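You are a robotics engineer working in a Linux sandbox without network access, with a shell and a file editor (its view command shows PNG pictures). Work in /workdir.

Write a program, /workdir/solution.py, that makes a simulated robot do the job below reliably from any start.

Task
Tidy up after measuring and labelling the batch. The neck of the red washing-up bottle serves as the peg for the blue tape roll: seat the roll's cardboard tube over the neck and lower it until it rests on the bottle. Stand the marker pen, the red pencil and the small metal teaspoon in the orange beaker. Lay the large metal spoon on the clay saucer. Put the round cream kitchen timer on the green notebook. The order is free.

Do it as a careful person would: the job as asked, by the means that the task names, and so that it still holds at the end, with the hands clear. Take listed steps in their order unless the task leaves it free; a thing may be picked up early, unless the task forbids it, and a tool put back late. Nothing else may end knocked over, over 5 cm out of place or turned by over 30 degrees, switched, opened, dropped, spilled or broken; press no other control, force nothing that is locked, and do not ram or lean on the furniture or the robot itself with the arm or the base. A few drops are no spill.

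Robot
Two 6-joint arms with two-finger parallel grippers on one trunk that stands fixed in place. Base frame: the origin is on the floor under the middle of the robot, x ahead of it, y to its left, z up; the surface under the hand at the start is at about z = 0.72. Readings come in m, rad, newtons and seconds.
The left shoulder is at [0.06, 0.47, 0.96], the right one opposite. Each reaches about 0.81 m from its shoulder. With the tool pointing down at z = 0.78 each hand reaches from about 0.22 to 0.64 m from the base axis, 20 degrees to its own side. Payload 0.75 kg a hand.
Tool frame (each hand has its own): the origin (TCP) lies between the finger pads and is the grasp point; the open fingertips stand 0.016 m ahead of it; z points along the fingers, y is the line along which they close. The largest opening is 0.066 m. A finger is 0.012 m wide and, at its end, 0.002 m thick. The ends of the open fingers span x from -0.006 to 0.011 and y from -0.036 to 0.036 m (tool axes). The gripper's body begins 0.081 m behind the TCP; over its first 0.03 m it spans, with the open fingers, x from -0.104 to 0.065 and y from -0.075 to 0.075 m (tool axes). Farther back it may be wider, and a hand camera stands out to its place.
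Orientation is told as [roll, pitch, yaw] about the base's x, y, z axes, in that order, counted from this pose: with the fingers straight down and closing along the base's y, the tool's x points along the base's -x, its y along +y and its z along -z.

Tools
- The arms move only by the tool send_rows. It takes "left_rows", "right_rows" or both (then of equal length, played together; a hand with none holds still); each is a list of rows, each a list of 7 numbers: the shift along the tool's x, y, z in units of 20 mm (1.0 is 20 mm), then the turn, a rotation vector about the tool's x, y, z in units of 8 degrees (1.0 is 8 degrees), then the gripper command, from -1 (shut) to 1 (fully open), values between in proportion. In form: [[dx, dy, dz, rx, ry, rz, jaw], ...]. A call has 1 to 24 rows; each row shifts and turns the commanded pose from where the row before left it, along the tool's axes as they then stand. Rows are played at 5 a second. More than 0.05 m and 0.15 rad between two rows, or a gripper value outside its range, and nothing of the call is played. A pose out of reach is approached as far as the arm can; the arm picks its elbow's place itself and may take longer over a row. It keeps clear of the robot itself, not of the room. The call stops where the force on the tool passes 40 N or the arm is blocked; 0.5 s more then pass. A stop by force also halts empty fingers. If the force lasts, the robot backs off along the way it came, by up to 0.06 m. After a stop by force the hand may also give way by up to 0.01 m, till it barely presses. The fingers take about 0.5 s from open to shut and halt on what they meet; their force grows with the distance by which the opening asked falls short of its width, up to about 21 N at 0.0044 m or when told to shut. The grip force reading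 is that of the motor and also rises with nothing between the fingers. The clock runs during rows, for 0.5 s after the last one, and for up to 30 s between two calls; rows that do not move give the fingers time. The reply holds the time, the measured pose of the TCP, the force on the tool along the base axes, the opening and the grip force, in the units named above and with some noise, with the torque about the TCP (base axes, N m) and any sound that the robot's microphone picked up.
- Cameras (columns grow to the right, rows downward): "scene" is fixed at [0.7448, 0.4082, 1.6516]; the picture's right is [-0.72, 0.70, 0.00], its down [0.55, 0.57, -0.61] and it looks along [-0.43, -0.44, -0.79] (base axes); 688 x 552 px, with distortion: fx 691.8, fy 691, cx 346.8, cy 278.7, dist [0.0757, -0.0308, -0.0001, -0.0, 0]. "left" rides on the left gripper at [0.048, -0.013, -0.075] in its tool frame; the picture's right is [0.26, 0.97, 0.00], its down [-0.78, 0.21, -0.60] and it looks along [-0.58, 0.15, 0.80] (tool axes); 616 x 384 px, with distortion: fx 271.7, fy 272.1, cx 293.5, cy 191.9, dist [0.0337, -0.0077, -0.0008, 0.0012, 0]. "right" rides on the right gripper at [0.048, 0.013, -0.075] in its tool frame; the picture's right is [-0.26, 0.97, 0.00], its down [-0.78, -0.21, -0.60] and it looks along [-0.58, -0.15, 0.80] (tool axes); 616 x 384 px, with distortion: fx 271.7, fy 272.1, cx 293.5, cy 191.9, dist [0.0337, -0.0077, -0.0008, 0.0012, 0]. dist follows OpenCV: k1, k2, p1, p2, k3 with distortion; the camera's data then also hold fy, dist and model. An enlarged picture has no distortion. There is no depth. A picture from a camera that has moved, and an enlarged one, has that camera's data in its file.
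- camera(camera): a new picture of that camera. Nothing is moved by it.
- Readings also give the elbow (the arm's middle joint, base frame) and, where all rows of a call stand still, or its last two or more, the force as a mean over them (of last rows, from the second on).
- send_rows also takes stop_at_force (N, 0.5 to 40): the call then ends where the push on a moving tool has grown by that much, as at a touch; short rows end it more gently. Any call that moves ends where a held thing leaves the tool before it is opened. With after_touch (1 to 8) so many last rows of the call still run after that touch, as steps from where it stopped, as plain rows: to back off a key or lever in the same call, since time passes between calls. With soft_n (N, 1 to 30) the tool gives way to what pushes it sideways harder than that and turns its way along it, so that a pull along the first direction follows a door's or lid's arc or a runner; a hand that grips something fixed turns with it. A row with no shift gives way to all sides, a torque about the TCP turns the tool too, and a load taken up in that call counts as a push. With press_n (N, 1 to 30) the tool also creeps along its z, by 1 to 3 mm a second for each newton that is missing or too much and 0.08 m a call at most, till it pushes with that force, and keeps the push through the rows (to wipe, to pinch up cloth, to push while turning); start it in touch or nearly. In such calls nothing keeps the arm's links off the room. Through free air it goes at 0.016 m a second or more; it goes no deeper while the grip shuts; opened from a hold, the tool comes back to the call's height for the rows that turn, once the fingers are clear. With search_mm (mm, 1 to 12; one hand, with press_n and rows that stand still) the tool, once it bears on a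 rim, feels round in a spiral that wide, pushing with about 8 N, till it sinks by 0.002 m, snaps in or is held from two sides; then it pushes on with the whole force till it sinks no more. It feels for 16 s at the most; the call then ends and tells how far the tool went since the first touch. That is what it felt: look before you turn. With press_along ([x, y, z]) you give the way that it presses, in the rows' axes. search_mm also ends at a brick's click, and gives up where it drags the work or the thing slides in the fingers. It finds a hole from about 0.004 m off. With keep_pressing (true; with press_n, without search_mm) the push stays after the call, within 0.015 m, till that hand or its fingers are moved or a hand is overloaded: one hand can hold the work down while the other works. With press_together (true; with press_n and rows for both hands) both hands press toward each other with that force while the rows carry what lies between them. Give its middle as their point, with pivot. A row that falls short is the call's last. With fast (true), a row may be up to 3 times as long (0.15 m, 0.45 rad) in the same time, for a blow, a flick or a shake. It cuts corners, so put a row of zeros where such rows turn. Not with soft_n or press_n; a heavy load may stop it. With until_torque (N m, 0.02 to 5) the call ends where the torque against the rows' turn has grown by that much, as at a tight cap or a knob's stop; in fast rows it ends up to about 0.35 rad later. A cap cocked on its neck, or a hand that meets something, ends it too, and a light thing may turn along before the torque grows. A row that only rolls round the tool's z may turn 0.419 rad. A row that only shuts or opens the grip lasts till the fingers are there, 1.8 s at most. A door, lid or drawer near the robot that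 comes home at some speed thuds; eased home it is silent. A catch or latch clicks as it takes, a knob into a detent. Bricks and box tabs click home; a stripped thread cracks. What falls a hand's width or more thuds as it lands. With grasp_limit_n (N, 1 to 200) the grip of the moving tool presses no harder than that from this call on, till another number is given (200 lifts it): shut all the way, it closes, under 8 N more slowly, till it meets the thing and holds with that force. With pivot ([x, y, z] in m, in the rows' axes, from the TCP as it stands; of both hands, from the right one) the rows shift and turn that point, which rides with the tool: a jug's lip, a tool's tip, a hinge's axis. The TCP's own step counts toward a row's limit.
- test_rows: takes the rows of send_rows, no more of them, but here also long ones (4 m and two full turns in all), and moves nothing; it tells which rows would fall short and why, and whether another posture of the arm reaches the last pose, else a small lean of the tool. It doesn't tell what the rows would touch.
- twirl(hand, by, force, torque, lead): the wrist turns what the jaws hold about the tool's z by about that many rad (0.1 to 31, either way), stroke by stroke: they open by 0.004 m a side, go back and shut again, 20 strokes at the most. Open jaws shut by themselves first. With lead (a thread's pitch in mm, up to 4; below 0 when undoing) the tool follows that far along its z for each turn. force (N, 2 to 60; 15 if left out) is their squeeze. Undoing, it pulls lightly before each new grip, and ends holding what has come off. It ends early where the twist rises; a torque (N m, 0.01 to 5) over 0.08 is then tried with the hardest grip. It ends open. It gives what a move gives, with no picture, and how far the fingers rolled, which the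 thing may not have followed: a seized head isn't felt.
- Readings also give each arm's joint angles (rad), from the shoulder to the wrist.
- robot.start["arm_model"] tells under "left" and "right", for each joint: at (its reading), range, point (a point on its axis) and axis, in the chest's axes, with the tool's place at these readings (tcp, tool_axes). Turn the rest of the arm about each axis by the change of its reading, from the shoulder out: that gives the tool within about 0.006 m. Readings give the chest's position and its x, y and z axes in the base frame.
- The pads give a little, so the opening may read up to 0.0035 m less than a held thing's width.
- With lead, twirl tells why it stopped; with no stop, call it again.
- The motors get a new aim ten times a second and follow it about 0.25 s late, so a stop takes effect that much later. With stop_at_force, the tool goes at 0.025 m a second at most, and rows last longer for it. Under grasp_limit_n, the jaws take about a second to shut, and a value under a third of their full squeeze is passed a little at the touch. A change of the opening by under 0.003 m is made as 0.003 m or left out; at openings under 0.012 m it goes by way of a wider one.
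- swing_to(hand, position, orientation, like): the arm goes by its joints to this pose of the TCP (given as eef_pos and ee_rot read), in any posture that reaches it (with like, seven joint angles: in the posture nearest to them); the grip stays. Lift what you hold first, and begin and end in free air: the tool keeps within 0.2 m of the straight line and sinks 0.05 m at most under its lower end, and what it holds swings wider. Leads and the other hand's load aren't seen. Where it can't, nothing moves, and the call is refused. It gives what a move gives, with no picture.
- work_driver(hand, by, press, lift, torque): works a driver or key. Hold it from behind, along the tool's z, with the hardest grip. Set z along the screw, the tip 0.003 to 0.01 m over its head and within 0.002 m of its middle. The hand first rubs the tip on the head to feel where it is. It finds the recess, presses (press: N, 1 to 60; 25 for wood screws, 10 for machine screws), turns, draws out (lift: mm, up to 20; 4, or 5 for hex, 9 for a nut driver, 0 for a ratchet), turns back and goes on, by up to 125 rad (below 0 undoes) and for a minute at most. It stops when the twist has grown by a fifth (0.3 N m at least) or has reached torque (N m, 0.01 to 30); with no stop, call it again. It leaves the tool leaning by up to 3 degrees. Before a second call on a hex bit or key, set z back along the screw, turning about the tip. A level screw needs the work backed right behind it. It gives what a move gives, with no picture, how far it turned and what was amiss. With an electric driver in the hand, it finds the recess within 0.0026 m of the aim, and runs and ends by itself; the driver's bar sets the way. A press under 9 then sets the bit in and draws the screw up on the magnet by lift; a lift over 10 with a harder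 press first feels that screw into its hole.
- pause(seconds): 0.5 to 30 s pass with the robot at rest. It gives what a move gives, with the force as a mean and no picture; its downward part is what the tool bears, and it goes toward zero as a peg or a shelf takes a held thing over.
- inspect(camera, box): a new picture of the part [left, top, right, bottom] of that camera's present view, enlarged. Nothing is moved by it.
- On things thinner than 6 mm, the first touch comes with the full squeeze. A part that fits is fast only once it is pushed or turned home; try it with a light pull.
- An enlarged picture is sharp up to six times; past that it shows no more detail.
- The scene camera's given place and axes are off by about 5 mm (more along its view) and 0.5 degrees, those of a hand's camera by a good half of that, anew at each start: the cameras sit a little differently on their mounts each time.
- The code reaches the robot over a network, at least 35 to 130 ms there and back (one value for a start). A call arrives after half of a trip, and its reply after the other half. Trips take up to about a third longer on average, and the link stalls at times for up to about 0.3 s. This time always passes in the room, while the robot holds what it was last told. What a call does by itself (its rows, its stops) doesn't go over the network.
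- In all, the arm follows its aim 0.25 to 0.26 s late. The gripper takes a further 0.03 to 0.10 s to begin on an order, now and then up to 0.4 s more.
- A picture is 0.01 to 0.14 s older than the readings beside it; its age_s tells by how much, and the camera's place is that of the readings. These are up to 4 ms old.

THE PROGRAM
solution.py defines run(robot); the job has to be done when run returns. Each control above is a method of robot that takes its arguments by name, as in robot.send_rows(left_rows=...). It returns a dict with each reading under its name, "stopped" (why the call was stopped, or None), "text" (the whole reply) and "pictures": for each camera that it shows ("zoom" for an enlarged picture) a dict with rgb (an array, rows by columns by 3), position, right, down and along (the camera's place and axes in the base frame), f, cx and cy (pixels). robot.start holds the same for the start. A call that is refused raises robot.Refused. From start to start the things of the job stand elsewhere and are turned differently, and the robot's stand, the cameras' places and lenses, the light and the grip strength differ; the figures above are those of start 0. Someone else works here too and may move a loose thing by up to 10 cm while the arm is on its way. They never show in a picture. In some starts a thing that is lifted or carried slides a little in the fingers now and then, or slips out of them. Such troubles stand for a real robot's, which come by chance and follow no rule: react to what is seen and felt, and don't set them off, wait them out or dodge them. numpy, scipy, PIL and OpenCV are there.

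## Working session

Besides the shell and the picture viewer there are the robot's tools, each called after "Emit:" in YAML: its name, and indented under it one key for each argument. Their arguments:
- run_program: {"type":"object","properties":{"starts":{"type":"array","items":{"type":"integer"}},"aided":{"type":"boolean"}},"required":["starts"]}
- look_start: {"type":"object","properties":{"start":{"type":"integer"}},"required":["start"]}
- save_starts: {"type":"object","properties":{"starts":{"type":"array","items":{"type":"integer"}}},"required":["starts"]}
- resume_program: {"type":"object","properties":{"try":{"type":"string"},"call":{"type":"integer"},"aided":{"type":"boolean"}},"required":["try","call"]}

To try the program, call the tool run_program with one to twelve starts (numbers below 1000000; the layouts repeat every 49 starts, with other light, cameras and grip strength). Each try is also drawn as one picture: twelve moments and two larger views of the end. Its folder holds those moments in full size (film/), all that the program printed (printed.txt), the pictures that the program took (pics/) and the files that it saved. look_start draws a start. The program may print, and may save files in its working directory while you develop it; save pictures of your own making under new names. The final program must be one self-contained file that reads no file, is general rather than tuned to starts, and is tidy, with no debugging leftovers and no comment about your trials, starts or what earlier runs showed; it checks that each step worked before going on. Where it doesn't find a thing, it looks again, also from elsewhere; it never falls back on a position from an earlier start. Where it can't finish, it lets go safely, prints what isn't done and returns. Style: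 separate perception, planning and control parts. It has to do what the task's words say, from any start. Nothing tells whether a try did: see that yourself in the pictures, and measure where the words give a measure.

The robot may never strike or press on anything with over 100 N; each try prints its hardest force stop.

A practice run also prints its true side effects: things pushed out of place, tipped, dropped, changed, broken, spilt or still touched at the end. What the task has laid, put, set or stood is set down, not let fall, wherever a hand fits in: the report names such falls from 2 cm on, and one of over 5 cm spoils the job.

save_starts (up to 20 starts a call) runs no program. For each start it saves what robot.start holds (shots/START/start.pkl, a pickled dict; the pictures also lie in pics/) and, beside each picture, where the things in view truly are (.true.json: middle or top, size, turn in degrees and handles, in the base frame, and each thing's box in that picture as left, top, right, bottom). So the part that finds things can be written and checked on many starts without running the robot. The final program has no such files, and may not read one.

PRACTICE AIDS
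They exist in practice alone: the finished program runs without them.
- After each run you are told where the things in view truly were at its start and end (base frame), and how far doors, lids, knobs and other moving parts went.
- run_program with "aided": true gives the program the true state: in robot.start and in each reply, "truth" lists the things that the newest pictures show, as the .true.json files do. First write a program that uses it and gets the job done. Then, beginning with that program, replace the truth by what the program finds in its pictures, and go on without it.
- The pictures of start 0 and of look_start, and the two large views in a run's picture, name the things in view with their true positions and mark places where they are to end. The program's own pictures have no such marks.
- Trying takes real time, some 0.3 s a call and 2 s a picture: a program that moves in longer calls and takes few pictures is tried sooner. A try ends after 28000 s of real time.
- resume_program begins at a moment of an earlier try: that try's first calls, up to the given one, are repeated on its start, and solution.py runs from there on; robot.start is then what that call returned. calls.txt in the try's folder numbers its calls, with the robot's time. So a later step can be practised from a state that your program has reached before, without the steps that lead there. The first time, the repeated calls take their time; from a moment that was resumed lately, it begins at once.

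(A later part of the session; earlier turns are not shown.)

View /workdir/dev/m.png

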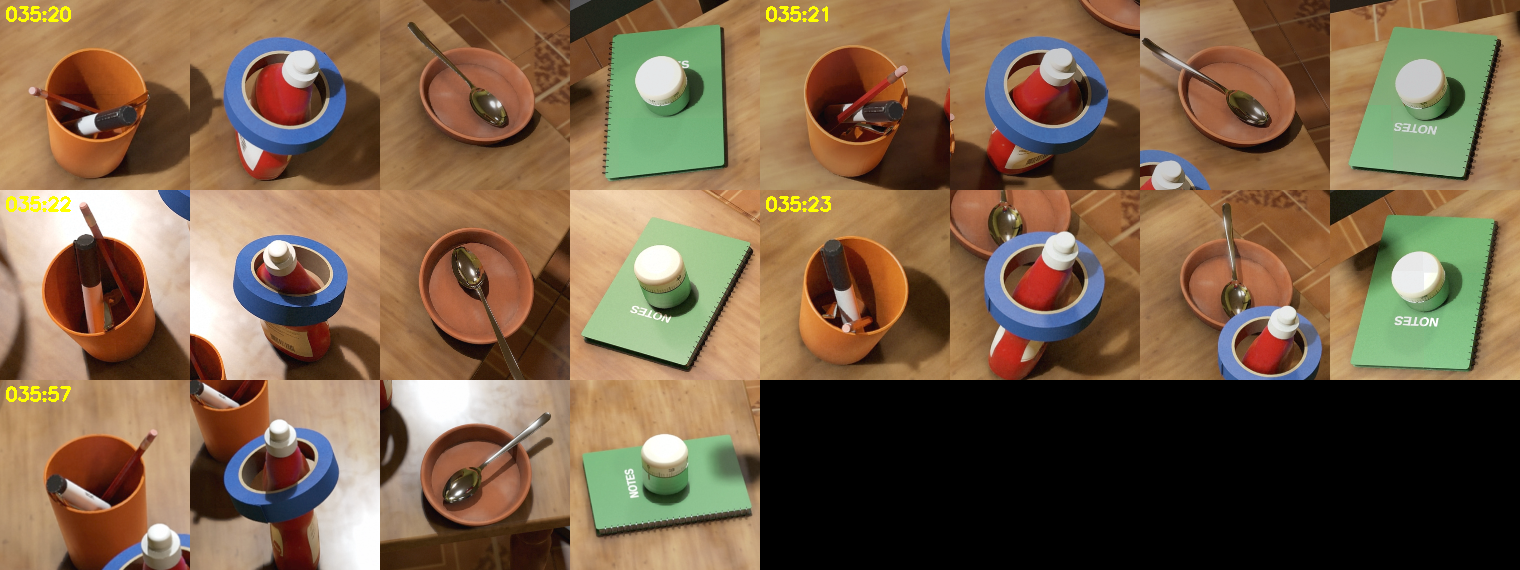

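```bash
cd /workdir && ls && wc -l src/*.py && cat build.sh && cat src/p0_head.py src/p1_kin.py src/p2_view.py
```

```text
__pycache__
build.sh
dev
pics
runs
shots
solution.py
src
start0
   181 src/p0_head.py
   102 src/p1_kin.py
   341 src/p2_view.py
   339 src/p3_find.py
   181 src/p3_world.py
   132 src/p4_space.py
   329 src/p5_plan.py
   187 src/p6_ctrl.py
   304 src/p7_job.py
  2096 total
#!/bin/bash
cd /workdir; cat src/p[0-9]*.py "$@" > solution.py; python -m py_compile solution.py && wc -l solution.py
"""Tidy the table: tape roll on the bottle, pens and teaspoon in the beaker, spoon on the saucer, timer on the notebook."""
from contextlib import contextmanager
from copy import copy
from dataclasses import dataclass, field, replace
from itertools import product

import cv2
import numpy as np
from scipy.optimize import least_squares
from scipy.sparse.csgraph import dijkstra
from scipy.spatial.transform import Rotation

TABLE = 0.72
SIDES = ("left", "right")
EX, EY, UP = np.eye(3)
DOWN = np.diag([-1.0, 1.0, -1.0])


class Trouble(Exception):
    """A step did not work out; the job looks again and retries."""


class Impasse(Trouble):
    """A chore cannot be done as things stand; the job goes on with the others first."""


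@contextmanager
def tolerated(kind=Trouble):
    """Tell of such a trouble and go on."""
    try:
        yield
    except kind as trouble:
        print(trouble)


# ======================================================================================
# Geometry
# ======================================================================================

def turn(axis, angle):
    """Rotation matrices about the x (0), y (1) or z (2) axis for any array of angles."""
    angle = np.asarray(angle, float)
    i, j = (axis + 1) % 3, (axis + 2) % 3
    R = np.zeros(angle.shape + (3, 3))
    R[..., axis, axis] = 1
    R[..., i, i] = R[..., j, j] = np.cos(angle)
    R[..., j, i] = np.sin(angle)
    R[..., i, j] = -np.sin(angle)
    return R


def from_rotvec(v):
    return Rotation.from_rotvec(v).as_matrix()


def to_rotvec(R):
    return Rotation.from_matrix(R).as_rotvec()


def wrap(angle):
    return (angle + np.pi) % (2 * np.pi) - np.pi


def norm(v):
    return np.linalg.norm(v, axis=-1)


def unit(v):
    return v / np.maximum(norm(v), 1e-12)[..., None]


def bearing(v):
    return np.arctan2(v[..., 1], v[..., 0])


def pose(R, p):
    """Homogeneous 4 x 4 poses from rotations and positions (broadcast)."""
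    R, p = np.asarray(R, float), np.asarray(p, float)
    T = np.zeros(np.broadcast_shapes(R.shape[:-2], p.shape[:-1]) + (4, 4))
    T[..., :3, :3], T[..., :3, 3], T[..., 3, 3] = R, p, 1
    return T


def shift(p):
    return pose(np.eye(3), p)


def inverse(T):
    Rt = np.swapaxes(T[..., :3, :3], -1, -2)
    return pose(Rt, -(Rt @ T[..., :3, 3:])[..., 0])


def apply(T, points):
    """Points (n, 3) carried by poses (..., 4, 4), giving (..., n, 3)."""
    return points @ np.swapaxes(T[..., :3, :3], -1, -2) + T[..., None, :3, 3]


def nudged(T, twist):
    """The pose turned about its own origin and shifted, both along the base axes."""
    return pose(from_rotvec(twist[:3]) @ T[:3, :3], T[:3, 3] + twist[3:])


def twist_between(A, B):
    """The twist that nudges pose A into pose B."""
    spin = to_rotvec(B[..., :3, :3] @ np.swapaxes(A[..., :3, :3], -1, -2))
    return np.concatenate([spin, B[..., :3, 3] - A[..., :3, 3]], -1)


def tool_axes(heading, lean, spin=0.0):
    """Tool axes that lean from straight down toward a heading, spun about the fingers."""
    return turn(2, heading) @ turn(1, -np.asarray(lean, float)) @ DOWN @ turn(2, spin)


def combinations(*values):
    """Every combination of the given values, as one flat array for each of them."""
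    return [g.ravel() for g in np.meshgrid(*values, indexing="ij")]


def level_vector(length, angle):
    return np.stack(np.broadcast_arrays(length * np.cos(angle), length * np.sin(angle), 0.0), -1)


def circle(count):
    return level_vector(1.0, np.linspace(0, 2 * np.pi, count, endpoint=False))


def prism(at, low, high, radius, hole=0.0, half=(0.0, 0.0), yaw=0.0, skin=0.0):
    """An upright solid: a rectangle grown by a radius, hollow out to the radius of its hole, with a skin all round."""
    return [at[0], at[1], yaw, half[0], half[1], radius, hole or -1.0, skin, low, high]


def as_prisms(balls):
    return [prism((x, y), z, z, 0.0, skin=radius) for x, y, z, radius in balls]


def shrunk(prisms, by):
    return [[*solid[:7], solid[7] - by, *solid[8:]] for solid in prisms]


def carried(T, balls):
    """Balls (x, y, z, radius) carried by poses (..., 4, 4)."""
    centres = apply(T, balls[:, :3])
    return np.concatenate([centres, np.broadcast_to(balls[:, 3:], centres.shape[:-1] + (1,))], -1)


def distance_to(prisms, points):
    """Signed distance from points (..., 3) to the nearest prism, up to 0.12 m."""
    nearest = np.full(points.shape[:-1], 0.12, np.float32)
    x, y, z = (np.ascontiguousarray(points[..., k], np.float32) for k in range(3))
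    first, last = np.array([[v.min(initial=9), v.max(initial=-9)] for v in (x, y, z)]).T
    for px, py, yaw, half_x, half_y, radius, hole, skin, low, high in np.float32(prisms):
        beside = np.maximum(first - [px, py, high], [px, py, low] - last) - skin
        if max(beside[:2].max() - radius - half_x - half_y, beside[2]) > 0.12:
            continue
        dx, dy = x - px, y - py
        if half_x or half_y:
            c, s = np.cos(yaw), np.sin(yaw)
            dx, dy = np.maximum(np.abs(c * dx + s * dy) - half_x, 0), np.maximum(np.abs(c * dy - s * dx) - half_y, 0)
        out = np.sqrt(dx * dx + dy * dy)
        side, up = np.maximum(out - radius, hole - out), np.maximum(low - z, z - high)
        outside = np.sqrt(np.maximum(side, 0) ** 2 + np.maximum(up, 0) ** 2)
        np.minimum(nearest, outside + np.minimum(np.maximum(side, up), 0) - skin, out=nearest)
    return nearest


def corners_of(prisms):
    """Points round the top and bottom edges of prisms."""
    points, ring = [], circle(24)
    for x, y, yaw, half_x, half_y, radius, _, skin, low, high in prisms:
        edge = (ring * (radius + skin) + np.sign(ring + 1e-9) * [half_x, half_y, 0]) @ turn(2, yaw).T
        points += [edge + [x, y, low - skin], edge + [x, y, high + skin]]
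    return np.vstack(points)


def placed(prisms, T):
    """Prisms given in a thing's own frame, with the thing at pose T."""
    prisms = np.array(prisms, float)
    centres = apply(T, np.c_[prisms[:, :2], prisms[:, 8:].mean(1)])
    prisms[:, 8:] += (centres[:, 2] - prisms[:, 8:].mean(1))[:, None]
    prisms[:, :2], prisms[:, 2] = centres[:, :2], prisms[:, 2] + bearing(T[:3, 0])
    return prisms.tolist()

# ======================================================================================
# Robot model
# ======================================================================================

FULL_OPENING = 0.066
EMPTY = 0.0005      # jaws that shut further than this hold nothing
TIP = 0.016


class Kinematics:
    """One arm. The errors hold joint offsets, base shift and tilt, link lengths, sag and the camera's mount."""

    UPPER, FORE, TOOL = np.array([0.0595, 0.0, 0.3]), 0.3, 0.1997
    LOW = np.array([-1.9, -1.6, 0.42, -2.98, -1.7, -2.98])
    HIGH = np.array([1.9, 1.17, 2.9, 2.98, 2.1, 2.98])
    ERROR_COUNT = 23

    def __init__(self, shoulder, errors=None):
        e = np.zeros(self.ERROR_COUNT) if errors is None else errors
        self.shoulder = np.asarray(shoulder, float)
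        self.offsets = e[:6]
        self.base = pose(from_rotvec([e[9], e[10], 0]), self.shoulder + e[6:9])
        self.upper = self.UPPER * (1 + e[11] / norm(self.UPPER))
        self.fore = self.FORE + e[12]
        self.give = e[13:17]
        self.mount = e[17:23]

    def sag(self, q):
        """Extra bend of the joints under the arm's own weight."""
        upper, fore = np.sin(q[..., 1] + 0.2), np.sin(q[..., 1] + q[..., 2])
        along = np.cos(q[..., 1] + q[..., 2])
        hand = fore * np.cos(q[..., 4]) + along * np.sin(q[..., 4]) * np.cos(q[..., 3])
        roll = -fore * np.sin(q[..., 4]) * np.sin(q[..., 3])
        pitch = fore * np.cos(q[..., 4]) * np.cos(q[..., 3]) + along * np.sin(q[..., 4])
        elbow = fore + 0.2 * hand
        bend = np.zeros(q.shape)
        bend[..., 1:5] = np.stack([1.6 * upper + elbow, elbow, roll, pitch], -1) * self.give
        return bend

    def chain(self, q):
        """Elbow, wrist and tool pose for joint readings (..., 6)."""
        q = np.asarray(q, float) + self.offsets
        q = q + self.sag(q)
        R = self.base[:3, :3] @ turn(2, q[..., 0]) @ turn(1, q[..., 1])
        elbow = self.base[:3, 3] + R @ self.upper
        R = R @ turn(1, q[..., 2])
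        wrist = elbow + R[..., 2] * self.fore
        R = R @ turn(2, q[..., 3]) @ turn(1, q[..., 4]) @ turn(2, q[..., 5])
        return elbow, wrist, pose(R, wrist + R[..., 2] * self.TOOL)

    def forward(self, q):
        return self.chain(q)[2]

    def solve(self, T):
        """Both wrist postures (..., 2, 6) that reach the poses; out of reach gives an overstretched elbow."""
        T = inverse(self.base) @ T
        w = T[..., :3, 3] - T[..., :3, 2] * self.TOOL
        out, a, b = np.hypot(w[..., 0], w[..., 1]), norm(self.upper), self.fore
        stretch = (norm(w) ** 2 - a * a - b * b) / (2 * a * b)
        bend = np.arccos(np.clip(stretch, -1, 1)) - np.clip(stretch - 1, 0, 2)
        crank = np.arctan2(self.upper[0], self.upper[2])
        q0 = np.arctan2(w[..., 1], w[..., 0])
        q1 = np.arctan2(out, w[..., 2]) - np.arctan2(b * np.sin(bend), a + b * np.cos(bend)) - crank
        q2 = bend + crank
        M = np.swapaxes(turn(2, q0) @ turn(1, q1 + q2), -1, -2) @ T[..., :3, :3]
        q3, q5 = np.arctan2(M[..., 1, 2], M[..., 0, 2]), np.arctan2(M[..., 2, 1], -M[..., 2, 0])
        q4 = np.arccos(np.clip(M[..., 2, 2], -1, 1))
        q = np.stack([np.stack([q0, q1, q2, q3, q4, q5], -1),
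                      np.stack([q0, q1, q2, q3 + np.pi, -q4, q5 + np.pi], -1)], -2)
        return wrap(q - self.sag(q) - self.offsets)

    def solve_near(self, T, near):
        """The posture next to a given one that reaches the pose, counted on from it without jumps."""
        step = wrap(self.solve(T) - np.asarray(near)[..., None, :])
        best = np.abs(step).sum(-1).argmin(-1)
        return near + np.take_along_axis(step, best[..., None, None], -2)[..., 0, :]

    def margin(self, q):
        """How far the joints are from their limits (rad); below zero is out of reach."""
        return np.minimum(q - self.LOW, self.HIGH - q).min(-1)

    def jacobian(self, q):
        T = self.forward(np.vstack([q, q + 1e-4 * np.eye(6)]))
        return np.array([twist_between(T[0], B) for B in T[1:]]).T / 1e-4


def hand_balls(side, opening):
    """Balls (x, y, z, radius) in the tool frame that cover the fingers, and those for the rest of the hand."""
    fingers = []
    for back, sign in product((0.002, 0.009, 0.018, 0.029, 0.042, 0.056, 0.07), (-1, 1)):
        radius = min(0.001 + 0.17 * back, 0.011)
        half_width = 0.0053 + 0.31 * back - radius
        y = sign * (opening / 2 + 0.085 * back + radius)
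        fingers += [(0.002 + k * half_width, y, TIP - back, radius) for k in (-1, 0, 1)]
    body = [(x, y, -0.091, 0.017) for x in (-0.011, 0.011) for y in np.linspace(-0.064, 0.064, 7)]
    body += [(0.051, -0.013 if side == "left" else 0.013, -0.084, 0.016), (0.03, 0, -0.09, 0.014),
             (-0.008, 0, -0.115, 0.036), (-0.05, 0, -0.122, 0.02), (-0.075, 0, -0.12, 0.027),
             (-0.092, -0.01, -0.108, 0.021), (-0.092, 0.01, -0.108, 0.021),
             (0, 0, -0.155, 0.04), (0, 0, -0.2, 0.038)]
    return np.array(fingers), np.array(body)



# ======================================================================================
# Perception: cameras
# ======================================================================================

def told_pose(picture):
    """A camera's pose as its picture reports it."""
    axes = np.array([picture["right"], picture["down"], picture["along"]], float).T
    return pose(Rotation.from_matrix(axes).as_matrix(), picture["position"])


def meet_plane(T, rays, z):
    """Where rays, given in the frame of a camera with pose T, meet a level plane."""
    d = rays @ T[:3, :3].T
    return T[:3, 3] + d * ((z - T[2, 3]) / np.minimum(d[..., 2], -1e-3))[..., None]


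class View:
    """A picture with its lens, the best known pose of its camera and how far out (cm) each pixel sees."""

    TONES = np.int16(1000 * np.log(np.arange(256) + 12))
    any_colour = False      # whether an edge counts whatever colours meet at it

    def __init__(self, picture, T):
        self.rgb, self.T = picture["rgb"], T
        self.focal = np.array([picture["f"], picture.get("fy", picture["f"])])
        self.centre = np.array([picture["cx"], picture["cy"]])
        self.lens = np.array(picture.get("dist", np.zeros(5)), float)
        self.size = np.array(self.rgb.shape[1::-1])
        self.tones = cv2.GaussianBlur(self.TONES[self.rgb], (0, 0), 0.7)
        self.range = ((self.rgb[..., 0] > 0) | ("dist" in picture)) * np.uint8(255)

    @property
    def eye(self):
        return self.T[:3, 3]

    def project(self, points):
        """Pixels of points in the base frame; what is behind or far beside the camera lands outside."""
        x, y, z = np.float32(self.T[:3, :3].T) @ (np.float32(points).reshape(-1, 3) - np.float32(self.eye)).T
        ahead = z > 0.3 * np.sqrt(x * x + y * y)
        z[~ahead] = 1
        x, y = x / z, y / z
        if self.lens.any():
            k1, k2, p1, p2 = self.lens[:4].tolist()
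            r2 = np.minimum(x * x + y * y, 3)
            gain = 1 + r2 * (k1 + k2 * r2) + 2 * p1 * y + 2 * p2 * x
            x, y = x * gain + p2 * r2, y * gain + p1 * r2
        pixels = np.stack([v * float(f) + float(c) for v, f, c in zip((x, y), self.focal, self.centre)], -1)
        pixels[~ahead] = -1e3
        return pixels.reshape(points.shape[:-1] + (2,))

    def rays(self, pixels):
        """Unit directions in the base frame through pixels (n, 2)."""
        flat = cv2.undistortPoints(((pixels - self.centre) / self.focal)[:, None], np.eye(3), self.lens)[:, 0]
        return unit(np.c_[flat, np.ones(len(flat))]) @ self.T[:3, :3].T

    def hide(self, balls):
        """Mask what these balls (x, y, z, radius) cover."""
        offset = balls[:, :3] - self.eye
        apart = norm(offset) > balls[:, 3] + 0.01
        spread = np.arcsin(balls[apart, 3] / norm(offset[apart])) + 4 / self.focal[0]
        columns, rows = np.meshgrid(*(np.arange(2, n, 4) for n in self.size))
        rays = np.float32(self.rays(np.c_[columns.ravel(), rows.ravel()]))
        free = np.ones(len(rays), np.uint8)
        for direction, limit in zip(np.float32(unit(offset[apart])), np.float32(np.cos(spread))):
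            free &= rays @ direction < limit
        self.range *= cv2.resize(free.reshape(rows.shape), tuple(self.size), interpolation=cv2.INTER_NEAREST)

    def cover(self, points):
        """The pixels within the outline of a convex solid, given by its outer points."""
        pixels, cover = self.project(points), np.zeros(self.range.shape, np.uint8)
        if (pixels[:, 0] > -999).all():
            cv2.fillConvexPoly(cover, cv2.convexHull(np.int32(pixels)), 1)
        return cover

    def blocked_by(self, solids):
        """This view without what lies in or behind some solids."""
        view = copy(self)
        view.range = self.range.copy()
        for points in solids:
            cover = self.cover(points)
            left, top, width, height = cv2.boundingRect(cover)
            part = np.s_[top:top + height, left:left + width]
            nearest = np.uint8(100 * norm(points[:, :2] - self.eye[:2]).min())
            np.minimum(view.range[part], nearest, out=view.range[part], where=cover[part] > 0)
        return view

    def colour_blind(self):
        view = copy(self)
        view.any_colour = True
        return view

    def since(self, earlier):
        """This scene view less an earlier one, so that only what has changed has edges."""
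        view, scale, size = self.colour_blind(), self.focal / earlier.focal, tuple(self.size)
        warp = np.c_[np.diag(scale), self.centre - earlier.centre * scale]
        view.tones = self.tones - cv2.warpAffine(earlier.tones, warp, size)
        view.range = self.range * (cv2.warpAffine(earlier.range, warp, size, flags=cv2.INTER_NEAREST) > 0)
        return view

    def sample(self, image, points):
        """An image of this view read at points (..., 3), and whether each point can be seen."""
        shape = points.shape[:-1]
        pixels = self.project(points).reshape(-1, 2)
        padded = np.pad(pixels, ((0, -len(pixels) % 1024), (0, 0))).reshape(-1, 1024, 2)
        values = cv2.remap(image, padded, None, cv2.INTER_LINEAR, borderMode=cv2.BORDER_REPLICATE)
        limit = cv2.remap(self.range, padded, None, cv2.INTER_NEAREST).ravel()[:len(pixels)].reshape(shape)
        values = values.reshape((-1,) + image.shape[2:])[:len(pixels)]
        out = np.hypot(points[..., 0] - float(self.eye[0]), points[..., 1] - float(self.eye[1]))
        return values.reshape(shape + image.shape[2:]), 100 * out < limit

    def tones_at(self, points):
        """The logarithms of red, green and blue at points, and whether each point can be seen."""
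        tones, seen = self.sample(self.tones, points)
        return tones * np.float32(0.001), seen

    def sees(self, points):
        return self.sample(self.range, points)[1]


def stitched(pictures):
    """One picture from overlapping enlarged parts of a camera's view, brought to one scale and one exposure."""
    focal = pictures[0]["f"]
    scales = [focal / p["f"] for p in pictures]
    centres = [np.multiply([p["cx"], p["cy"]], s) for p, s in zip(pictures, scales)]
    centre = np.max(centres, axis=0)
    size = np.max([centre - c + np.multiply(p["rgb"].shape[1::-1], s) for p, c, s in zip(pictures, centres, scales)], 0)
    canvas = np.zeros((int(size[1]), int(size[0]), 3), np.float32)
    for picture, own_centre, scale in zip(pictures, centres, scales):
        part = cv2.warpAffine(np.maximum(picture["rgb"], 1), np.c_[np.eye(2) * scale, centre - own_centre],
                              canvas.shape[1::-1], np.zeros(canvas.shape, np.uint8), cv2.INTER_LINEAR, cv2.BORDER_TRANSPARENT)
        covered = part[..., 0] > 0
        shared = covered & (canvas[..., 0] > 0)
        gain = canvas[shared].mean(0) / part[shared].mean(0) if shared.sum() > 500 else 1.0
        canvas[covered] = part[covered] * gain
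    canvas *= 255 / max(np.percentile(canvas[::8, ::8], 99.9), 255)
    return dict(pictures[0], rgb=np.uint8(np.ceil(np.minimum(canvas, 255, out=canvas), out=canvas)), cx=centre[0], cy=centre[1])


def raster(low, high, step, z=TABLE):
    """Points (rows, columns, 3) on a level plane."""
    x, y = np.meshgrid(*(np.arange(a, b, step) for a, b in zip(low, high)), indexing="ij")
    return np.dstack([x, y, np.full(x.shape, z)])


def blur(image, seen, sigma):
    """Gaussian mean over the pixels that are seen."""
    mask = seen.astype(np.float32)
    share = np.maximum(cv2.GaussianBlur(mask, (0, 0), sigma), 1e-3)
    if image.ndim == 3:
        mask, share = mask[..., None], share[..., None]
    return cv2.GaussianBlur(image.astype(np.float32) * mask, (0, 0), sigma) / share


def changes(view, earlier, points):
    """At which points a scene view differs from an earlier one by more than a soft shadow, and which of them both show."""
    feet = meet_plane(view.T, apply(inverse(view.T), points), TABLE)[:, :2]
    low = feet.min(0) - 0.012
    plane = raster(low, feet.max(0) + 0.012, 0.001)
    now, then = (cv2.GaussianBlur(tones, (0, 0), 1) - cv2.GaussianBlur(tones, (0, 0), 3)
                 for tones in (each.tones_at(plane)[0] for each in (view, earlier)))
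    apart, together = (cv2.GaussianBlur(power.sum(2), (0, 0), 2) for power in ((now - then) ** 2, now ** 2 + then ** 2))
    return (apart > 0.45 * together + 0.002)[tuple(np.int32((feet - low) / 0.001).T)], view.sees(points) & earlier.sees(points)


# ======================================================================================
# Perception: where the hands truly are
# ======================================================================================

class GrainMap:
    """The table's wood grain as the scene camera sees it. Hand pictures are matched against it."""

    HALF, STEP = 16, 0.001

    def __init__(self, view):
        self.camera = view.T.copy()
        self.points = raster((0.14, -0.7), (0.84, 0.5), self.STEP)
        colour, seen = view.sample(view.rgb, self.points)
        self.seen = seen & (self.points[..., 0] > 0.19) & self.woody(colour)
        self.grain = self.texture(colour, self.seen)
        self.rays = apply(inverse(self.camera), self.points)

    @staticmethod
    def woody(colour):
        colour = colour.astype(np.float32)
        wood = (colour.max(2) > 45) & (colour[..., 0] >= colour[..., 1] - 8) & (colour[..., 0] > colour[..., 2] + 3)
        return cv2.erode(wood.astype(np.uint8), np.ones((3, 3), np.uint8)) > 0

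    @staticmethod
    def texture(colour, seen):
        level = np.log(colour[..., 1].astype(np.float32) + colour[..., 2] + 20)
        detail = blur(level, seen, 1.0) - blur(level, seen, 3.5)
        return (detail / np.sqrt(blur(detail ** 2, seen, 6) + 1e-5) * seen).astype(np.float32)

    def match(self, view, scene, reach):
        """Rays of the hand's camera and of the scene camera to patches of grain that both show."""
        points = meet_plane(scene, self.rays, TABLE)
        colour, seen = view.sample(view.rgb, points)
        height = view.eye[2] - TABLE
        seen &= self.woody(colour) & (norm(points[..., :2] - view.eye[:2]) < max(2.0 * height, 0.25))
        grain, half, span = self.texture(colour, seen), self.HALF, self.HALF + reach
        usable = cv2.blur((seen & self.seen).astype(np.float32), (2 * half, 2 * half)) > 0.72
        spots = np.argwhere(usable[span:-span:8, span:-span:8]) * 8 + span
        own, other = [], []
        for i, j in spots[::len(spots) // 500 + 1]:
            fit = cv2.matchTemplate(self.grain[i - span:i + span + 1, j - span:j + span + 1],
                                    grain[i - half:i + half + 1, j - half:j + half + 1], cv2.TM_CCOEFF_NORMED)
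            a, b = np.unravel_index(fit.argmax(), fit.shape)
            if fit[a, b] > 0.45 and 0 < min(a, b) and max(a, b) < 2 * reach:
                peak = [a - reach + summit(fit[a - 1:a + 2, b]), b - reach + summit(fit[a, b - 1:b + 2]), 0]
                own.append(points[i, j])
                other.append(self.points[i, j] + np.multiply(peak, self.STEP))
        return (apply(inverse(view.T), np.reshape(own, (-1, 3))), apply(inverse(self.camera), np.reshape(other, (-1, 3))))

    def leave_out(self, points):
        """Do not match where a thing with these outer points covers the table."""
        cells = (meet_plane(self.camera, apply(inverse(self.camera), points), TABLE) - self.points[0, 0]) / self.STEP
        cover = cv2.fillConvexPoly(np.zeros(self.seen.shape, np.uint8), cv2.convexHull(np.ascontiguousarray(cells[:, [1, 0]], np.int32)), 1)
        self.seen &= cv2.dilate(cover, np.ones((9, 9), np.uint8)) == 0
        self.grain *= self.seen

    def register(self, view, scene, doubt, least):
        """Matched rays, if the least number agree on one pose of the hand's camera. Doubt is its error in m."""
        view, start, twist, doubt = copy(view), view.T, np.zeros(6), max(doubt, 0.004)
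        spread = np.r_[[doubt * 2.5] * 3, [doubt * 0.6] * 3]
        chance = np.random.default_rng(0)
        for reach in [r for r in (40, 24) if doubt > r / 4000] + [12, 5, 4]:
            own, other = self.match(view, scene, reach)
            if len(own) < 12:
                return None
            goal = meet_plane(scene, other, TABLE)

            def misses(x):
                return (meet_plane(nudged(start, x), own, TABLE) - goal)[:, :2] / 0.0005

            if reach > 10:
                miss = misses(twist)
                slope = np.stack([misses(twist + d) - miss for d in np.diag(spread) * 0.01], -1) * 100
                picks = chance.integers(len(own), size=(300, 3))
                A = slope[picks].reshape(-1, 6, 6)
                At = np.swapaxes(A, 1, 2)
                steps = -np.linalg.solve(At @ A + np.eye(6), At @ miss[picks].reshape(-1, 6, 1))[..., 0]
                agree = (norm(miss + np.einsum("nij,kj->kni", slope, steps)) < 5).sum(1)
                twist = twist + steps[agree.argmax()] * spread
            twist = least_squares(lambda x: np.r_[misses(x).ravel(), x / spread], twist,
                                  x_scale=spread, loss="cauchy", f_scale=2).x
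            view.T = nudged(start, twist)
        good = np.flatnonzero(norm(misses(twist)) < 2)
        if len(good) < max(least, 0.35 * len(own)):
            return None
        good = good[::max(5, len(good) // 60)]
        return own[good], other[good]


def summit(three):
    """Offset of the top of the parabola through three samples."""
    bend = three[0] + three[2] - 2 * three[1]
    return (three[0] - three[2]) / (2 * bend) if bend < -1e-9 else 0.0


class Calibration:
    """Fits the errors of both arms and of the scene camera to all matched hand pictures at once."""

    SCENE_SPREAD = np.r_[[0.006] * 3, [0.005] * 3]
    ARM_SPREAD = np.r_[0.018, 0.008, 0.008, 0.05, 0.03, 0.045, [0.0035] * 3, [0.005] * 2, [0.0015] * 2,
                       [0.004] * 4, [0.004] * 3, [0.0035] * 3]
    LOOSE = np.r_[[0.0015] * 3, [0.0004] * 3]
    MATCH_NOISE = 0.0007

    def __init__(self, scene, shoulders, mounts):
        self.told_scene, self.shoulders, self.mounts = scene, shoulders, mounts
        self.spread = np.r_[self.SCENE_SPREAD, self.ARM_SPREAD, self.ARM_SPREAD]
        self.errors = np.zeros(len(self.spread))
        self.covariance = np.diag(self.spread ** 2)
        self.sightings = []

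    def columns(self, side):
        return 6 + SIDES.index(side) * Kinematics.ERROR_COUNT + np.arange(Kinematics.ERROR_COUNT)

    @property
    def scene(self):
        return nudged(self.told_scene, self.errors[:6])

    def model(self, side):
        return Kinematics(self.shoulders[side], self.errors[self.columns(side)])

    def camera(self, side, q, change=0.0):
        if side == "scene":
            return self.scene
        model = Kinematics(self.shoulders[side], self.errors[self.columns(side)] + change)
        return model.forward(q) @ nudged(self.mounts[side], model.mount)

    def camera_slope(self, side, q):
        """How the pose of a hand's camera moves (n, 6) with each error of its arm, for postures (n, 6)."""
        T = self.camera(side, q)
        moved = [self.camera(side, q, d) for d in 1e-5 * np.eye(Kinematics.ERROR_COUNT)]
        return np.stack([twist_between(T, M) for M in moved], -1) / 1e-5

    def doubt(self, side, q):
        """How far (m) a hand's camera may be from where it is thought to be, for one posture or many."""
        slope = np.zeros(q.shape[:-1] + (6, len(self.errors)))
        slope[..., self.columns(side)] = self.camera_slope(side, q)
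        reach = self.camera(side, q)[..., :3, 3] - self.scene[:3, 3]
        slope[..., 2, 2] = slope[..., 3, 3] = slope[..., 4, 4] = -1
        slope[..., 3, 2], slope[..., 4, 2] = reach[..., 1], -reach[..., 0]
        variance = np.einsum("...ij,jk,...ik->...i", slope, self.covariance, slope)
        return np.sqrt(variance @ np.r_[[0.25 ** 2] * 3, [1.0] * 3])

    def add(self, side, q, own, other):
        self.sightings.append((side, q, own, other))
        for trusted in (1, 1, 0, 0):
            self.improve(trusted)

    def improve(self, trusted=0):
        """One Gauss-Newton step. Each picture may be slightly off on its own, and stray ones count less."""
        normal, gradient = np.diag(self.spread ** -2.0), self.errors / self.spread ** 2
        for side in SIDES:
            mine = [s for s in self.sightings if s[0] == side]
            if not mine:
                continue
            q = np.array([s[1] for s in mine])
            for n, (T, slope, (_, _, own, other)) in enumerate(zip(self.camera(side, q), self.camera_slope(side, q), mine)):
                here, by_hand = self.footprint(T, own)
                there, by_scene = self.footprint(self.scene, other)
                J = np.zeros((len(here), len(self.errors)))
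                J[:, :6], J[:, self.columns(side)] = -by_scene, by_hand @ slope
                loose = by_hand * self.LOOSE
                weight = np.linalg.inv(self.MATCH_NOISE ** 2 * np.eye(len(here)) + loose @ loose.T)
                if n < len(mine) - trusted:
                    weight /= max(1.0, norm(loose.T @ weight @ (here - there)) / 4) ** 2
                normal += J.T @ weight @ J
                gradient += J.T @ weight @ (here - there)
        self.covariance = np.linalg.inv(normal)
        self.errors = self.errors - self.covariance @ gradient

    @staticmethod
    def footprint(T, rays):
        """Where rays meet the table (flat x, y pairs), and how that moves with the camera's pose."""
        at = [meet_plane(nudged(T, d), rays, TABLE)[:, :2].ravel() for d in np.vstack([np.zeros(6), 1e-6 * np.eye(6)])]
        return at[0], (np.array(at[1:]) - at[0]).T / 1e-6
```

```bash
cd /workdir && cat src/p3_find.py
```

```text
# ======================================================================================
# Perception: what the things look like
# ======================================================================================

BEAKER_FLOOR, BEAKER_RIM = 0.004, 0.115


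def colour(*ways):
    """One or two sets of weights on log red, green and blue, either of which rises by about 1.5 onto a thing."""
    return np.array([ways[0], ways[-1]], float)


BLUE, GREEN, RED, ORANGE = colour([-1.5, 0, 1.5]), colour([-4, 4, 0]), colour([2.5, -2.5, 0]), colour([4, -1, -3])
PALE, BRIGHT, DARK = colour([-2.5, 0, 3.3]), colour([-0.7, 0, 3.3]), colour([-2.3, 0, 0])
METAL, CLAY, DUSTY = colour([-2.5, 0, 0], [-2, 0, 3]), colour([7, -7, 0], [2.5, 0, 0]), colour([-5, 8, 0])


def edges(at, tangent, tint, front=0.0, back=0.0, radius=0.0, span=0.0, slack=0.0):
    """Edge elements (n, 8, 3). Each shows while its front faces the eye and its back does not. With a radius it is
    the side of a rod, which a span flattens. Slack is how far the real edge may be from it."""
    sizes = np.multiply.outer(radius, EX) + np.multiply.outer(slack, EY)
    return np.stack(np.broadcast_arrays(at, tangent, *tint, front, back, span, sizes), 1).astype(np.float32)


def border(at, face, outward, tint, crease=False, slack=0.0):
    """The border of a face: a marking on it, or a crease that shows only against what lies behind."""
    return edges(at, np.cross(face, outward), tint, face, outward * crease, slack=slack)


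def rim(z, radius, tint, count=24, crease=False, slack=0.0):
    """A circle on an upward face."""
    return border(circle(count) * radius + UP * z, UP, circle(count), tint, crease, slack)


def band(z, radius, tint, toward, count=16, crease=False, slack=0.0):
    """A circle round an upright wall, where the colour ends toward the top (1) or the bottom (-1)."""
    return border(circle(count) * radius + UP * z, circle(count), UP * toward, tint, crease, slack)


def flanks(z, radius, tint, span=0.0, slack=0.0):
    """Both sides of an upright body, which may be wider along x."""
    return np.vstack([edges(np.outer(z, UP), UP * way, tint, radius=radius, span=np.multiply.outer(span, EX), slack=slack)
                      for way in (1, -1)])


def laid(elements, height):
    """Edges of an upright body after it is laid along the x axis at a height."""
    elements[:, [0, 1, 4, 5, 6]] = elements[:, [0, 1, 4, 5, 6]] @ turn(1, np.pi / 2).T
    elements[:, 0, 2] += height
    return elements


def spot(at, inner, outer, tint, count=8):
    """A patch of colour, told from a ring round it."""
    return edges(at + circle(count) * (inner + outer) / 2, np.cross(UP, circle(count)), tint, slack=(outer - inner) / 2)


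@dataclass(eq=False)
class Shape:
    """A thing in its own frame: origin on the table under its middle, x along its length."""

    outline: np.ndarray     # all its edges
    core: np.ndarray        # a few edges that look alike at every turn about the hub
    solids: list            # prisms that hold it
    hub: float = 0.0
    turns: float = 0.0      # the angle after which it looks the same again; 0 if it is round
    balls: np.ndarray = None
    region: tuple = ((0.19, -0.68), (0.78, 0.48))

    @property
    def thin(self):
        return self.turns > np.pi

    @property
    def height(self):
        return max(solid[-1] for solid in self.solids)

    @property
    def width(self):
        return norm(corners_of(self.solids)[:, :2]).max()


def spoon_shape(scale):
    x, z, half = np.array([[-88, -75, -60, -40, -20, 0, 15, 28],
                           [2, 1.5, 3, 6, 10, 13.5, 16, 16.5],
                           [5.5, 5.7, 5.3, 4.6, 3.8, 3, 2.7, 2.9]]) * 0.001 * scale
    along = np.linspace(x[0], x[-1], 16)
    spine, width = np.c_[along, 0 * along, np.interp(along, x, z)], np.interp(along, x, half)
    ring, size = circle(24)[np.r_[:11, 14:24]], np.array([0.0298, 0.0195, 0]) * scale
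    bowl, across = np.array([0.0647, 0, 0.012]) * scale, np.cross(UP, unit(ring * size[[1, 0, 2]]))
    outline = [edges(spine, EX * way, METAL, radius=0.001, span=np.outer(width - 0.001, EY), slack=slack)
               for way in (1, -1) for slack in (0, 0.004)]
    outline += [edges(bowl + ring * size, across, METAL, UP), edges(bowl + ring * size, across, DARK, UP, slack=0.006)]
    outline += [edges(np.outer(np.linspace(-0.002, 0.002, 5), EY) + [-0.0945 * scale, 0, 0.002], -EY, METAL, slack=slack)
                for slack in (0, 0.002, 0.004)]
    balls = np.vstack([np.c_[spine, width], np.c_[bowl + ring[::2] * (size - [0.005, 0.005, 0]), [0.005] * 11],
                       np.r_[bowl - UP * 0.006 * scale, 0.006 * scale]])
    solids = [prism((-0.03 * scale, 0), 0, 0.017 * scale, 0.006 * scale, half=(0.06 * scale, 0)),
              prism(bowl, 0, 0.014 * scale, 0.02 * scale, half=(0.01 * scale, 0))]
    return Shape(np.vstack(outline), spot(bowl, 0.017 * scale, 0.034 * scale, METAL, 12), solids, bowl[0], 2 * np.pi, balls)


def stick_shape(half_length, radius, outline, hub, tint):
    along = np.linspace(radius - half_length, half_length - radius, 20)
    balls = np.c_[along, 0 * along, 0 * along + radius, 0 * along + radius]
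    return Shape(laid(np.vstack(outline), radius), spot([hub, 0, radius], 0, radius + 0.008, tint),
                 [prism((0, 0), 0, 2 * radius, radius, half=(half_length - radius, 0))], hub, 2 * np.pi, balls)


def marker_shape():
    ends = [part for z, way in ((-0.0675, -1), (0.0675, 1)) for part in (
        band(z, 0.008, DARK, way, 8, crease=True), border(circle(8) * 0.008 + UP * z, UP * way, circle(8), DARK, crease=True))]
    return stick_shape(0.0675, 0.009, [
        flanks(np.linspace(-0.055, 0.014, 10), 0.0087, PALE), flanks(np.r_[-0.064, np.linspace(0.022, 0.062, 7)], 0.0093, DARK),
        band(0.0185, 0.009, DARK, -1, 12), band(-0.06, 0.009, DARK, 1, 12), *ends], 0.043, DARK)


def pencil_shape():
    return stick_shape(0.086, 0.00375, [
        flanks(np.linspace(-0.06, 0.069, 16), 0.00375, RED), band(-0.063, 0.0035, RED, -1, 8), band(0.0725, 0.0035, RED, 1, 8),
        flanks(np.linspace(-0.084, -0.079, 3), 0.0035, colour(PALE[0], RED[0])), band(-0.077, 0.0035, RED, 1, 8)], 0.005, RED)


def bottle_shape():
    z = np.array([10, 25, 105, 115, 125, 135, 145, 160, 175, 188]) * 0.001
    wide = np.array([39, 39, 39, 39, 39, 37, 34, 27, 20, 15]) * 0.001
    deep = np.array([25, 25, 25, 25, 25, 23, 21, 18.5, 16.5, 14]) * 0.001
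    outline = [flanks(z, deep, RED, wide - deep, slack=0.002), flanks([0.197, 0.2, 0.204, 0.208], 0.015, PALE),
               band(0.195, 0.015, PALE, -1), rim(0.21, 0.015, PALE, 16, crease=True)]
    solids = [prism((0, 0), 0, top, deep[k], half=(wide[k] - deep[k], 0)) for k, top in enumerate(z[5:], 4)]
    solids += [prism((0, 0), 0, 0.21, 0.0155), prism((0, 0), 0, 0.225, 0.01)]
    core = [flanks(z[2:], (wide + deep)[2:] / 2, RED, slack=0.012), flanks([0.2, 0.207], 0.015, PALE, slack=0.008)]
    return Shape(np.vstack(outline), np.vstack(core), solids, turns=np.pi)


def notebook_shape():
    half, along = np.array([0.0745, 0.105, 0]), np.linspace(-0.9, 0.9, 12)[:, None]
    sides = [border((out + along * np.cross(UP, out)) * half + UP * 0.013, UP, out, GREEN, slack=slack)
             for out in (EX, EY, -EX, -EY) for slack in (0.003, 0.012)]
    return Shape(np.vstack(sides), spot(UP * 0.013, 0.066, 0.135, GREEN, 24), [prism((0, 0), 0, 0.013, 0.003, half=half)], turns=np.pi)


def round_shape(outline, solids, **more):
    outline = np.vstack(outline)
    return Shape(outline, outline[::2], solids, **more)


def all_shapes():
    """The things, in the order in which they are looked for: large and plain ones first."""
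    wall, lit, deep = np.linspace(0.01, 0.105, 10), colour(ORANGE[0], -DARK[0]), colour(ORANGE[0], 1.5 * DARK[0])
    return {
        "bottle": bottle_shape(),
        "vinegar": round_shape(
            [band(0.178, 0.093, BLUE, -1, 48, slack=0.006), band(0.247, 0.093, BLUE, 1, 48, slack=0.006),
             rim(0.39, 0.026, PALE, crease=True, slack=0.004), flanks([0.365, 0.375, 0.385], 0.026, PALE, slack=0.004)],
            [prism((0, 0), 0, 0.33, 0.096), prism((0, 0), 0, 0.36, 0.07), prism((0, 0), 0, 0.39, 0.03)],
            region=((0.64, -0.46), (0.86, -0.11))),
        "basin": round_shape(
            [rim(0.105, 0.16, BLUE * 2, 64, slack=0.008), rim(0.105, 0.13, PALE, 32, slack=0.045)],
            [prism((0, 0), 0, 0.11, 0.165), prism((0, 0), 0, 0.15, 0.12)], region=((0.6, -0.74), (0.82, -0.4))),
        "beaker": round_shape(
            [rim(0.115, 0.044, lit, 32, crease=True), flanks(wall, 0.0355 + 0.074 * wall, lit),
             band(0, 0.0355, lit, -1, crease=True), rim(0.115, 0.0415, deep, 24)],
            [prism((0, 0), 0, 0.06, 0.04, hole=0.033), prism((0, 0), 0.06, 0.115, 0.044, hole=0.039)]),
        "timer": round_shape(
            [edges(circle(40) * 0.024 + UP * 0.053, np.cross(UP, circle(40)), BRIGHT, back=circle(40), radius=0.006),
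             spot(UP * 0.06, 0.015, 0.042, BRIGHT, 16), flanks([0.01, 0.02, 0.03, 0.04, 0.045, 0.05], 0.0305, colour(BRIGHT[0], DARK[0])),
             band(0.0358, 0.031, DARK, 1, 16)],
            [prism((0, 0), 0, 0.06, 0.031)],
            balls=np.vstack([np.c_[circle(8) * 0.016 + UP * z, [0.015] * 8] for z in (0.015, 0.045)])),
        "tape": round_shape(
            [rim(0.025, 0.056, BLUE, 32, crease=True), rim(0.025, 0.041, -BLUE, 32), flanks([0.006, 0.019], 0.056, BLUE),
             band(0, 0.056, BLUE, -1, 32, crease=True)],
            [prism((0, 0), 0, 0.025, 0.056, hole=0.038)],
            balls=np.vstack([np.c_[circle(24) * 0.047 + UP * z, [0.009] * 24] for z in (0.007, 0.018)])),
        "saucer": round_shape(
            [rim(0.026, 0.075, CLAY, 48), rim(0.026, 0.075, CLAY, 24, slack=0.012), rim(0.006, 0.06, DUSTY, 24, crease=True)],
            [prism((0, 0), 0, 0.028, 0.075, hole=0.062)]),
        "notebook": notebook_shape(),
        "marker": marker_shape(),
        "pencil": pencil_shape(),
        "spoon": spoon_shape(1.0),
        "teaspoon": spoon_shape(0.741)}


# ======================================================================================
# Perception: finding things
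# ======================================================================================

CHANCE_FIT, CLEAR_FIT = 0.3, 0.72
RELUCTANCE = 2.0        # evidence that it takes to believe in a shift of 1 m


def astride(view, elements, poses, gap):
    """For each pose and edge, a point just inside and one just outside of it, and whether it faces the view."""
    at, tangent, _, _, front, back, span, sizes = np.moveaxis(elements, 1, 0)
    poses = np.float32(poses)
    sight = np.float32(apply(inverse(poses), view.eye[None])) - at
    across = np.cross(tangent, sight)
    distance = np.sqrt(np.einsum("kni,kni->kn", across, across)) + np.float32(1e-6)
    across /= distance[..., None]
    radius = sizes[:, 0] + np.abs(along_each(across, span))
    shows = (along_each(sight, front) >= 0) & (along_each(sight, back) <= 0) & (distance > 1.3 * radius)
    radius /= np.sqrt(np.maximum(1 - (radius / distance) ** 2, 0.4))
    gap = np.maximum(np.maximum(sizes[:, 1], np.float32(gap)), distance * np.float32(1.2 / view.focal[0]))
    offsets = np.stack([np.where(radius > 0, np.maximum(radius - gap, 0), -gap), radius + gap])
    return apply(poses, at + across * offsets[..., None]), shows


def contrasts(view, elements, poses, gap):
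    """For each pose and edge, how clearly (-1 to 1) the view shows that edge, and whether it could."""
    points, shows = astride(view, elements, poses, gap)
    tones, seen = view.tones_at(points)
    step = tones[0] - tones[1]
    rise = 2.5 * (norm(step) - 0.1) if view.any_colour else np.maximum(*(along_each(step, elements[:, k]) for k in (2, 3)))
    return np.tanh(rise), shows & seen[0] & seen[1]


def along_each(vectors, directions):
    return np.einsum("kni,ni->kn", vectors, directions)


def evidence(views, elements, poses, gap):
    """How much better than by chance the views show the edges at each pose, and how much of them they could show.
    A view counts by its sharpness at that place."""
    total, shown = np.zeros((2, len(poses)))
    middles = apply(poses, np.float64(elements[:, 0].mean(0, keepdims=True)))[:, 0]
    extent = norm(np.ptp(elements[:, 0], axis=0)) / 2
    for view in views:
        pixel = norm(middles - view.eye) / view.focal[0]
        beside = np.abs(view.project(middles) - view.size / 2) - view.size / 2
        inside = np.flatnonzero(beside.max(1) < 1.5 * extent / pixel)
        for part in np.array_split(inside, len(inside) // 1500 + 1) if len(inside) else ():
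            clear, seen = contrasts(view, elements, poses[part], gap)
            weight = 1.3 / (1 + (pixel[part] / max(0.001, 0.012 * extent)) ** 2)
            total[part] += weight * ((clear - CHANCE_FIT) * seen).mean(1)
            shown[part] += weight * seen.mean(1)
    return total, shown


@dataclass
class Sighting:
    T: np.ndarray
    evidence: float
    shown: float

    @property
    def fit(self):
        """Mean clearness of the edges that could be seen; it is low where few could."""
        return self.evidence / max(self.shown, 0.35) + CHANCE_FIT


def judge(shape, views, T):
    return Sighting(T, *(part[0] for part in evidence(views, shape.outline, T[None], 0.002)))


def displacement(shape, A, B):
    """How far the ends of a thing are apart between poses, on average."""
    ends = np.array([EX, -EX, EY, -EY])[:2 if shape.turns else 4] * shape.width
    return norm(apply(A, ends) - apply(B, ends)).mean(-1)


def polish(shape, views, T, moves, size=0.003):
    """Climb to the best fitting pose near T. Moves (n, 6) are the ways in which it may change, each about 1 m long."""
    steps = np.array([np.zeros(len(moves)), *np.eye(len(moves)), *-np.eye(len(moves)),
                      *np.random.default_rng(0).normal(0, 0.8, (8 * len(moves), len(moves)))]) @ moves
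    start = T
    for scale in size * 0.5 ** np.arange(int(np.log2(size / 0.0003)) + 1):
        for _ in range(6):
            poses = T @ pose(from_rotvec(steps[:, :3] * scale), steps[:, 3:] * scale)
            total, shown = evidence(views, shape.outline, poses, max(scale, 0.0012))
            best = np.argmax(total - RELUCTANCE * displacement(shape, poses, start))
            T = poses[best]
            if best == 0:
                break
    return Sighting(T, total[best], shown[best])


def level_moves(shape, T):
    """Shifts over the table and, unless it is round, turns about the vertical, in the axes of a thing at pose T."""
    x, y, z = T[:3, :3]
    return np.array([np.r_[0 * x, x], np.r_[0 * y, y], np.r_[z / shape.width, 0 * z]])[:3 if shape.turns else 2]


def best_of(values, count):
    return np.argsort(-values)[:count]


def likeliest(shape, views, poses, count=4):
    """A few distinct poses, out of many, that fit the views best."""
    if len(poses) > 3000:
        poses = poses[best_of(evidence(views, shape.outline[::3], poses, 0.004)[0], 2000)]
    poses, found = poses[best_of(evidence(views, shape.outline, poses, 0.003)[0], 2000)], []
    while len(poses) and len(found) < count:
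        found.append(poses[0])
        marks = apply(poses, np.outer([-1, 1], EX if shape.turns else UP) * 0.05)
        poses = poses[norm(marks - marks[0]).max(1) > 0.012]
    return found


def level_poses(shape, views, spots):
    """Poses worth trying for a thing that stands or lies as usual, with its hub on one of the spots."""
    spots = spots[best_of(evidence(views, shape.core, shift(spots - EX * shape.hub), 0.004)[0], 600)]
    yaws = np.arange(0, shape.turns + 1e-6, 0.06)
    return (pose(turn(2, yaws), spots[:, None]) @ shift(-EX * shape.hub)).reshape(-1, 4, 4)


def strongest(sightings):
    return max(sightings, key=lambda sighting: sighting.evidence)


def search(shape, leading, views, spots):
    """The best sighting of a thing on a level. The leading views propose and all views judge."""
    if not len(spots):
        return Sighting(np.eye(4), 0.0, 0.0)
    starts = likeliest(shape, leading, level_poses(shape, leading, spots))
    best = strongest(polish(shape, views, T, level_moves(shape, T)) for T in starts)
    if shape.thin:
        T = best.T @ pose(turn(2, np.pi), 2 * shape.hub * EX)
        return strongest([best, polish(shape, views, T, level_moves(shape, T))])
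    return best


def search_in_hand(shape, views, tool, hold):
    """The hold of a thing that may have slid or swung between the pads. It takes clear evidence to change it."""
    pads = shift([0.0025, 0, 0.012])
    axes, centre = hold[:3, :3], (inverse(hold) @ pads)[:3, 3]
    moves = np.vstack([np.c_[np.zeros((3, 3)), axes * [[1], [0.5], [1]]], np.r_[axes[1], np.cross(centre, axes[1])] / (2 * shape.width)])
    best = polish(shape, views, tool @ hold, moves, 0.0015)
    if best.fit < CLEAR_FIT:
        swing, across, along = combinations(np.arange(-0.72, 0.73, 0.03), np.arange(-0.006, 0.007, 0.003), np.arange(-0.018, 0.019, 0.003))
        lengthwise = unit(hold[:3, 0] * [1, 0, 1]) if shape.turns else EX
        slides = np.outer(along, lengthwise) + np.outer(across, np.cross(EY, lengthwise))
        poses = tool @ pads @ pose(turn(1, swing), np.zeros(3)) @ shift(slides) @ inverse(pads) @ hold
        other = strongest(polish(shape, views, T, moves) for T in likeliest(shape, views, poses, 3))
        best = other if other.fit > best.fit + 0.2 else best
    return inverse(tool) @ best.T if best.fit > CLEAR_FIT else hold
```

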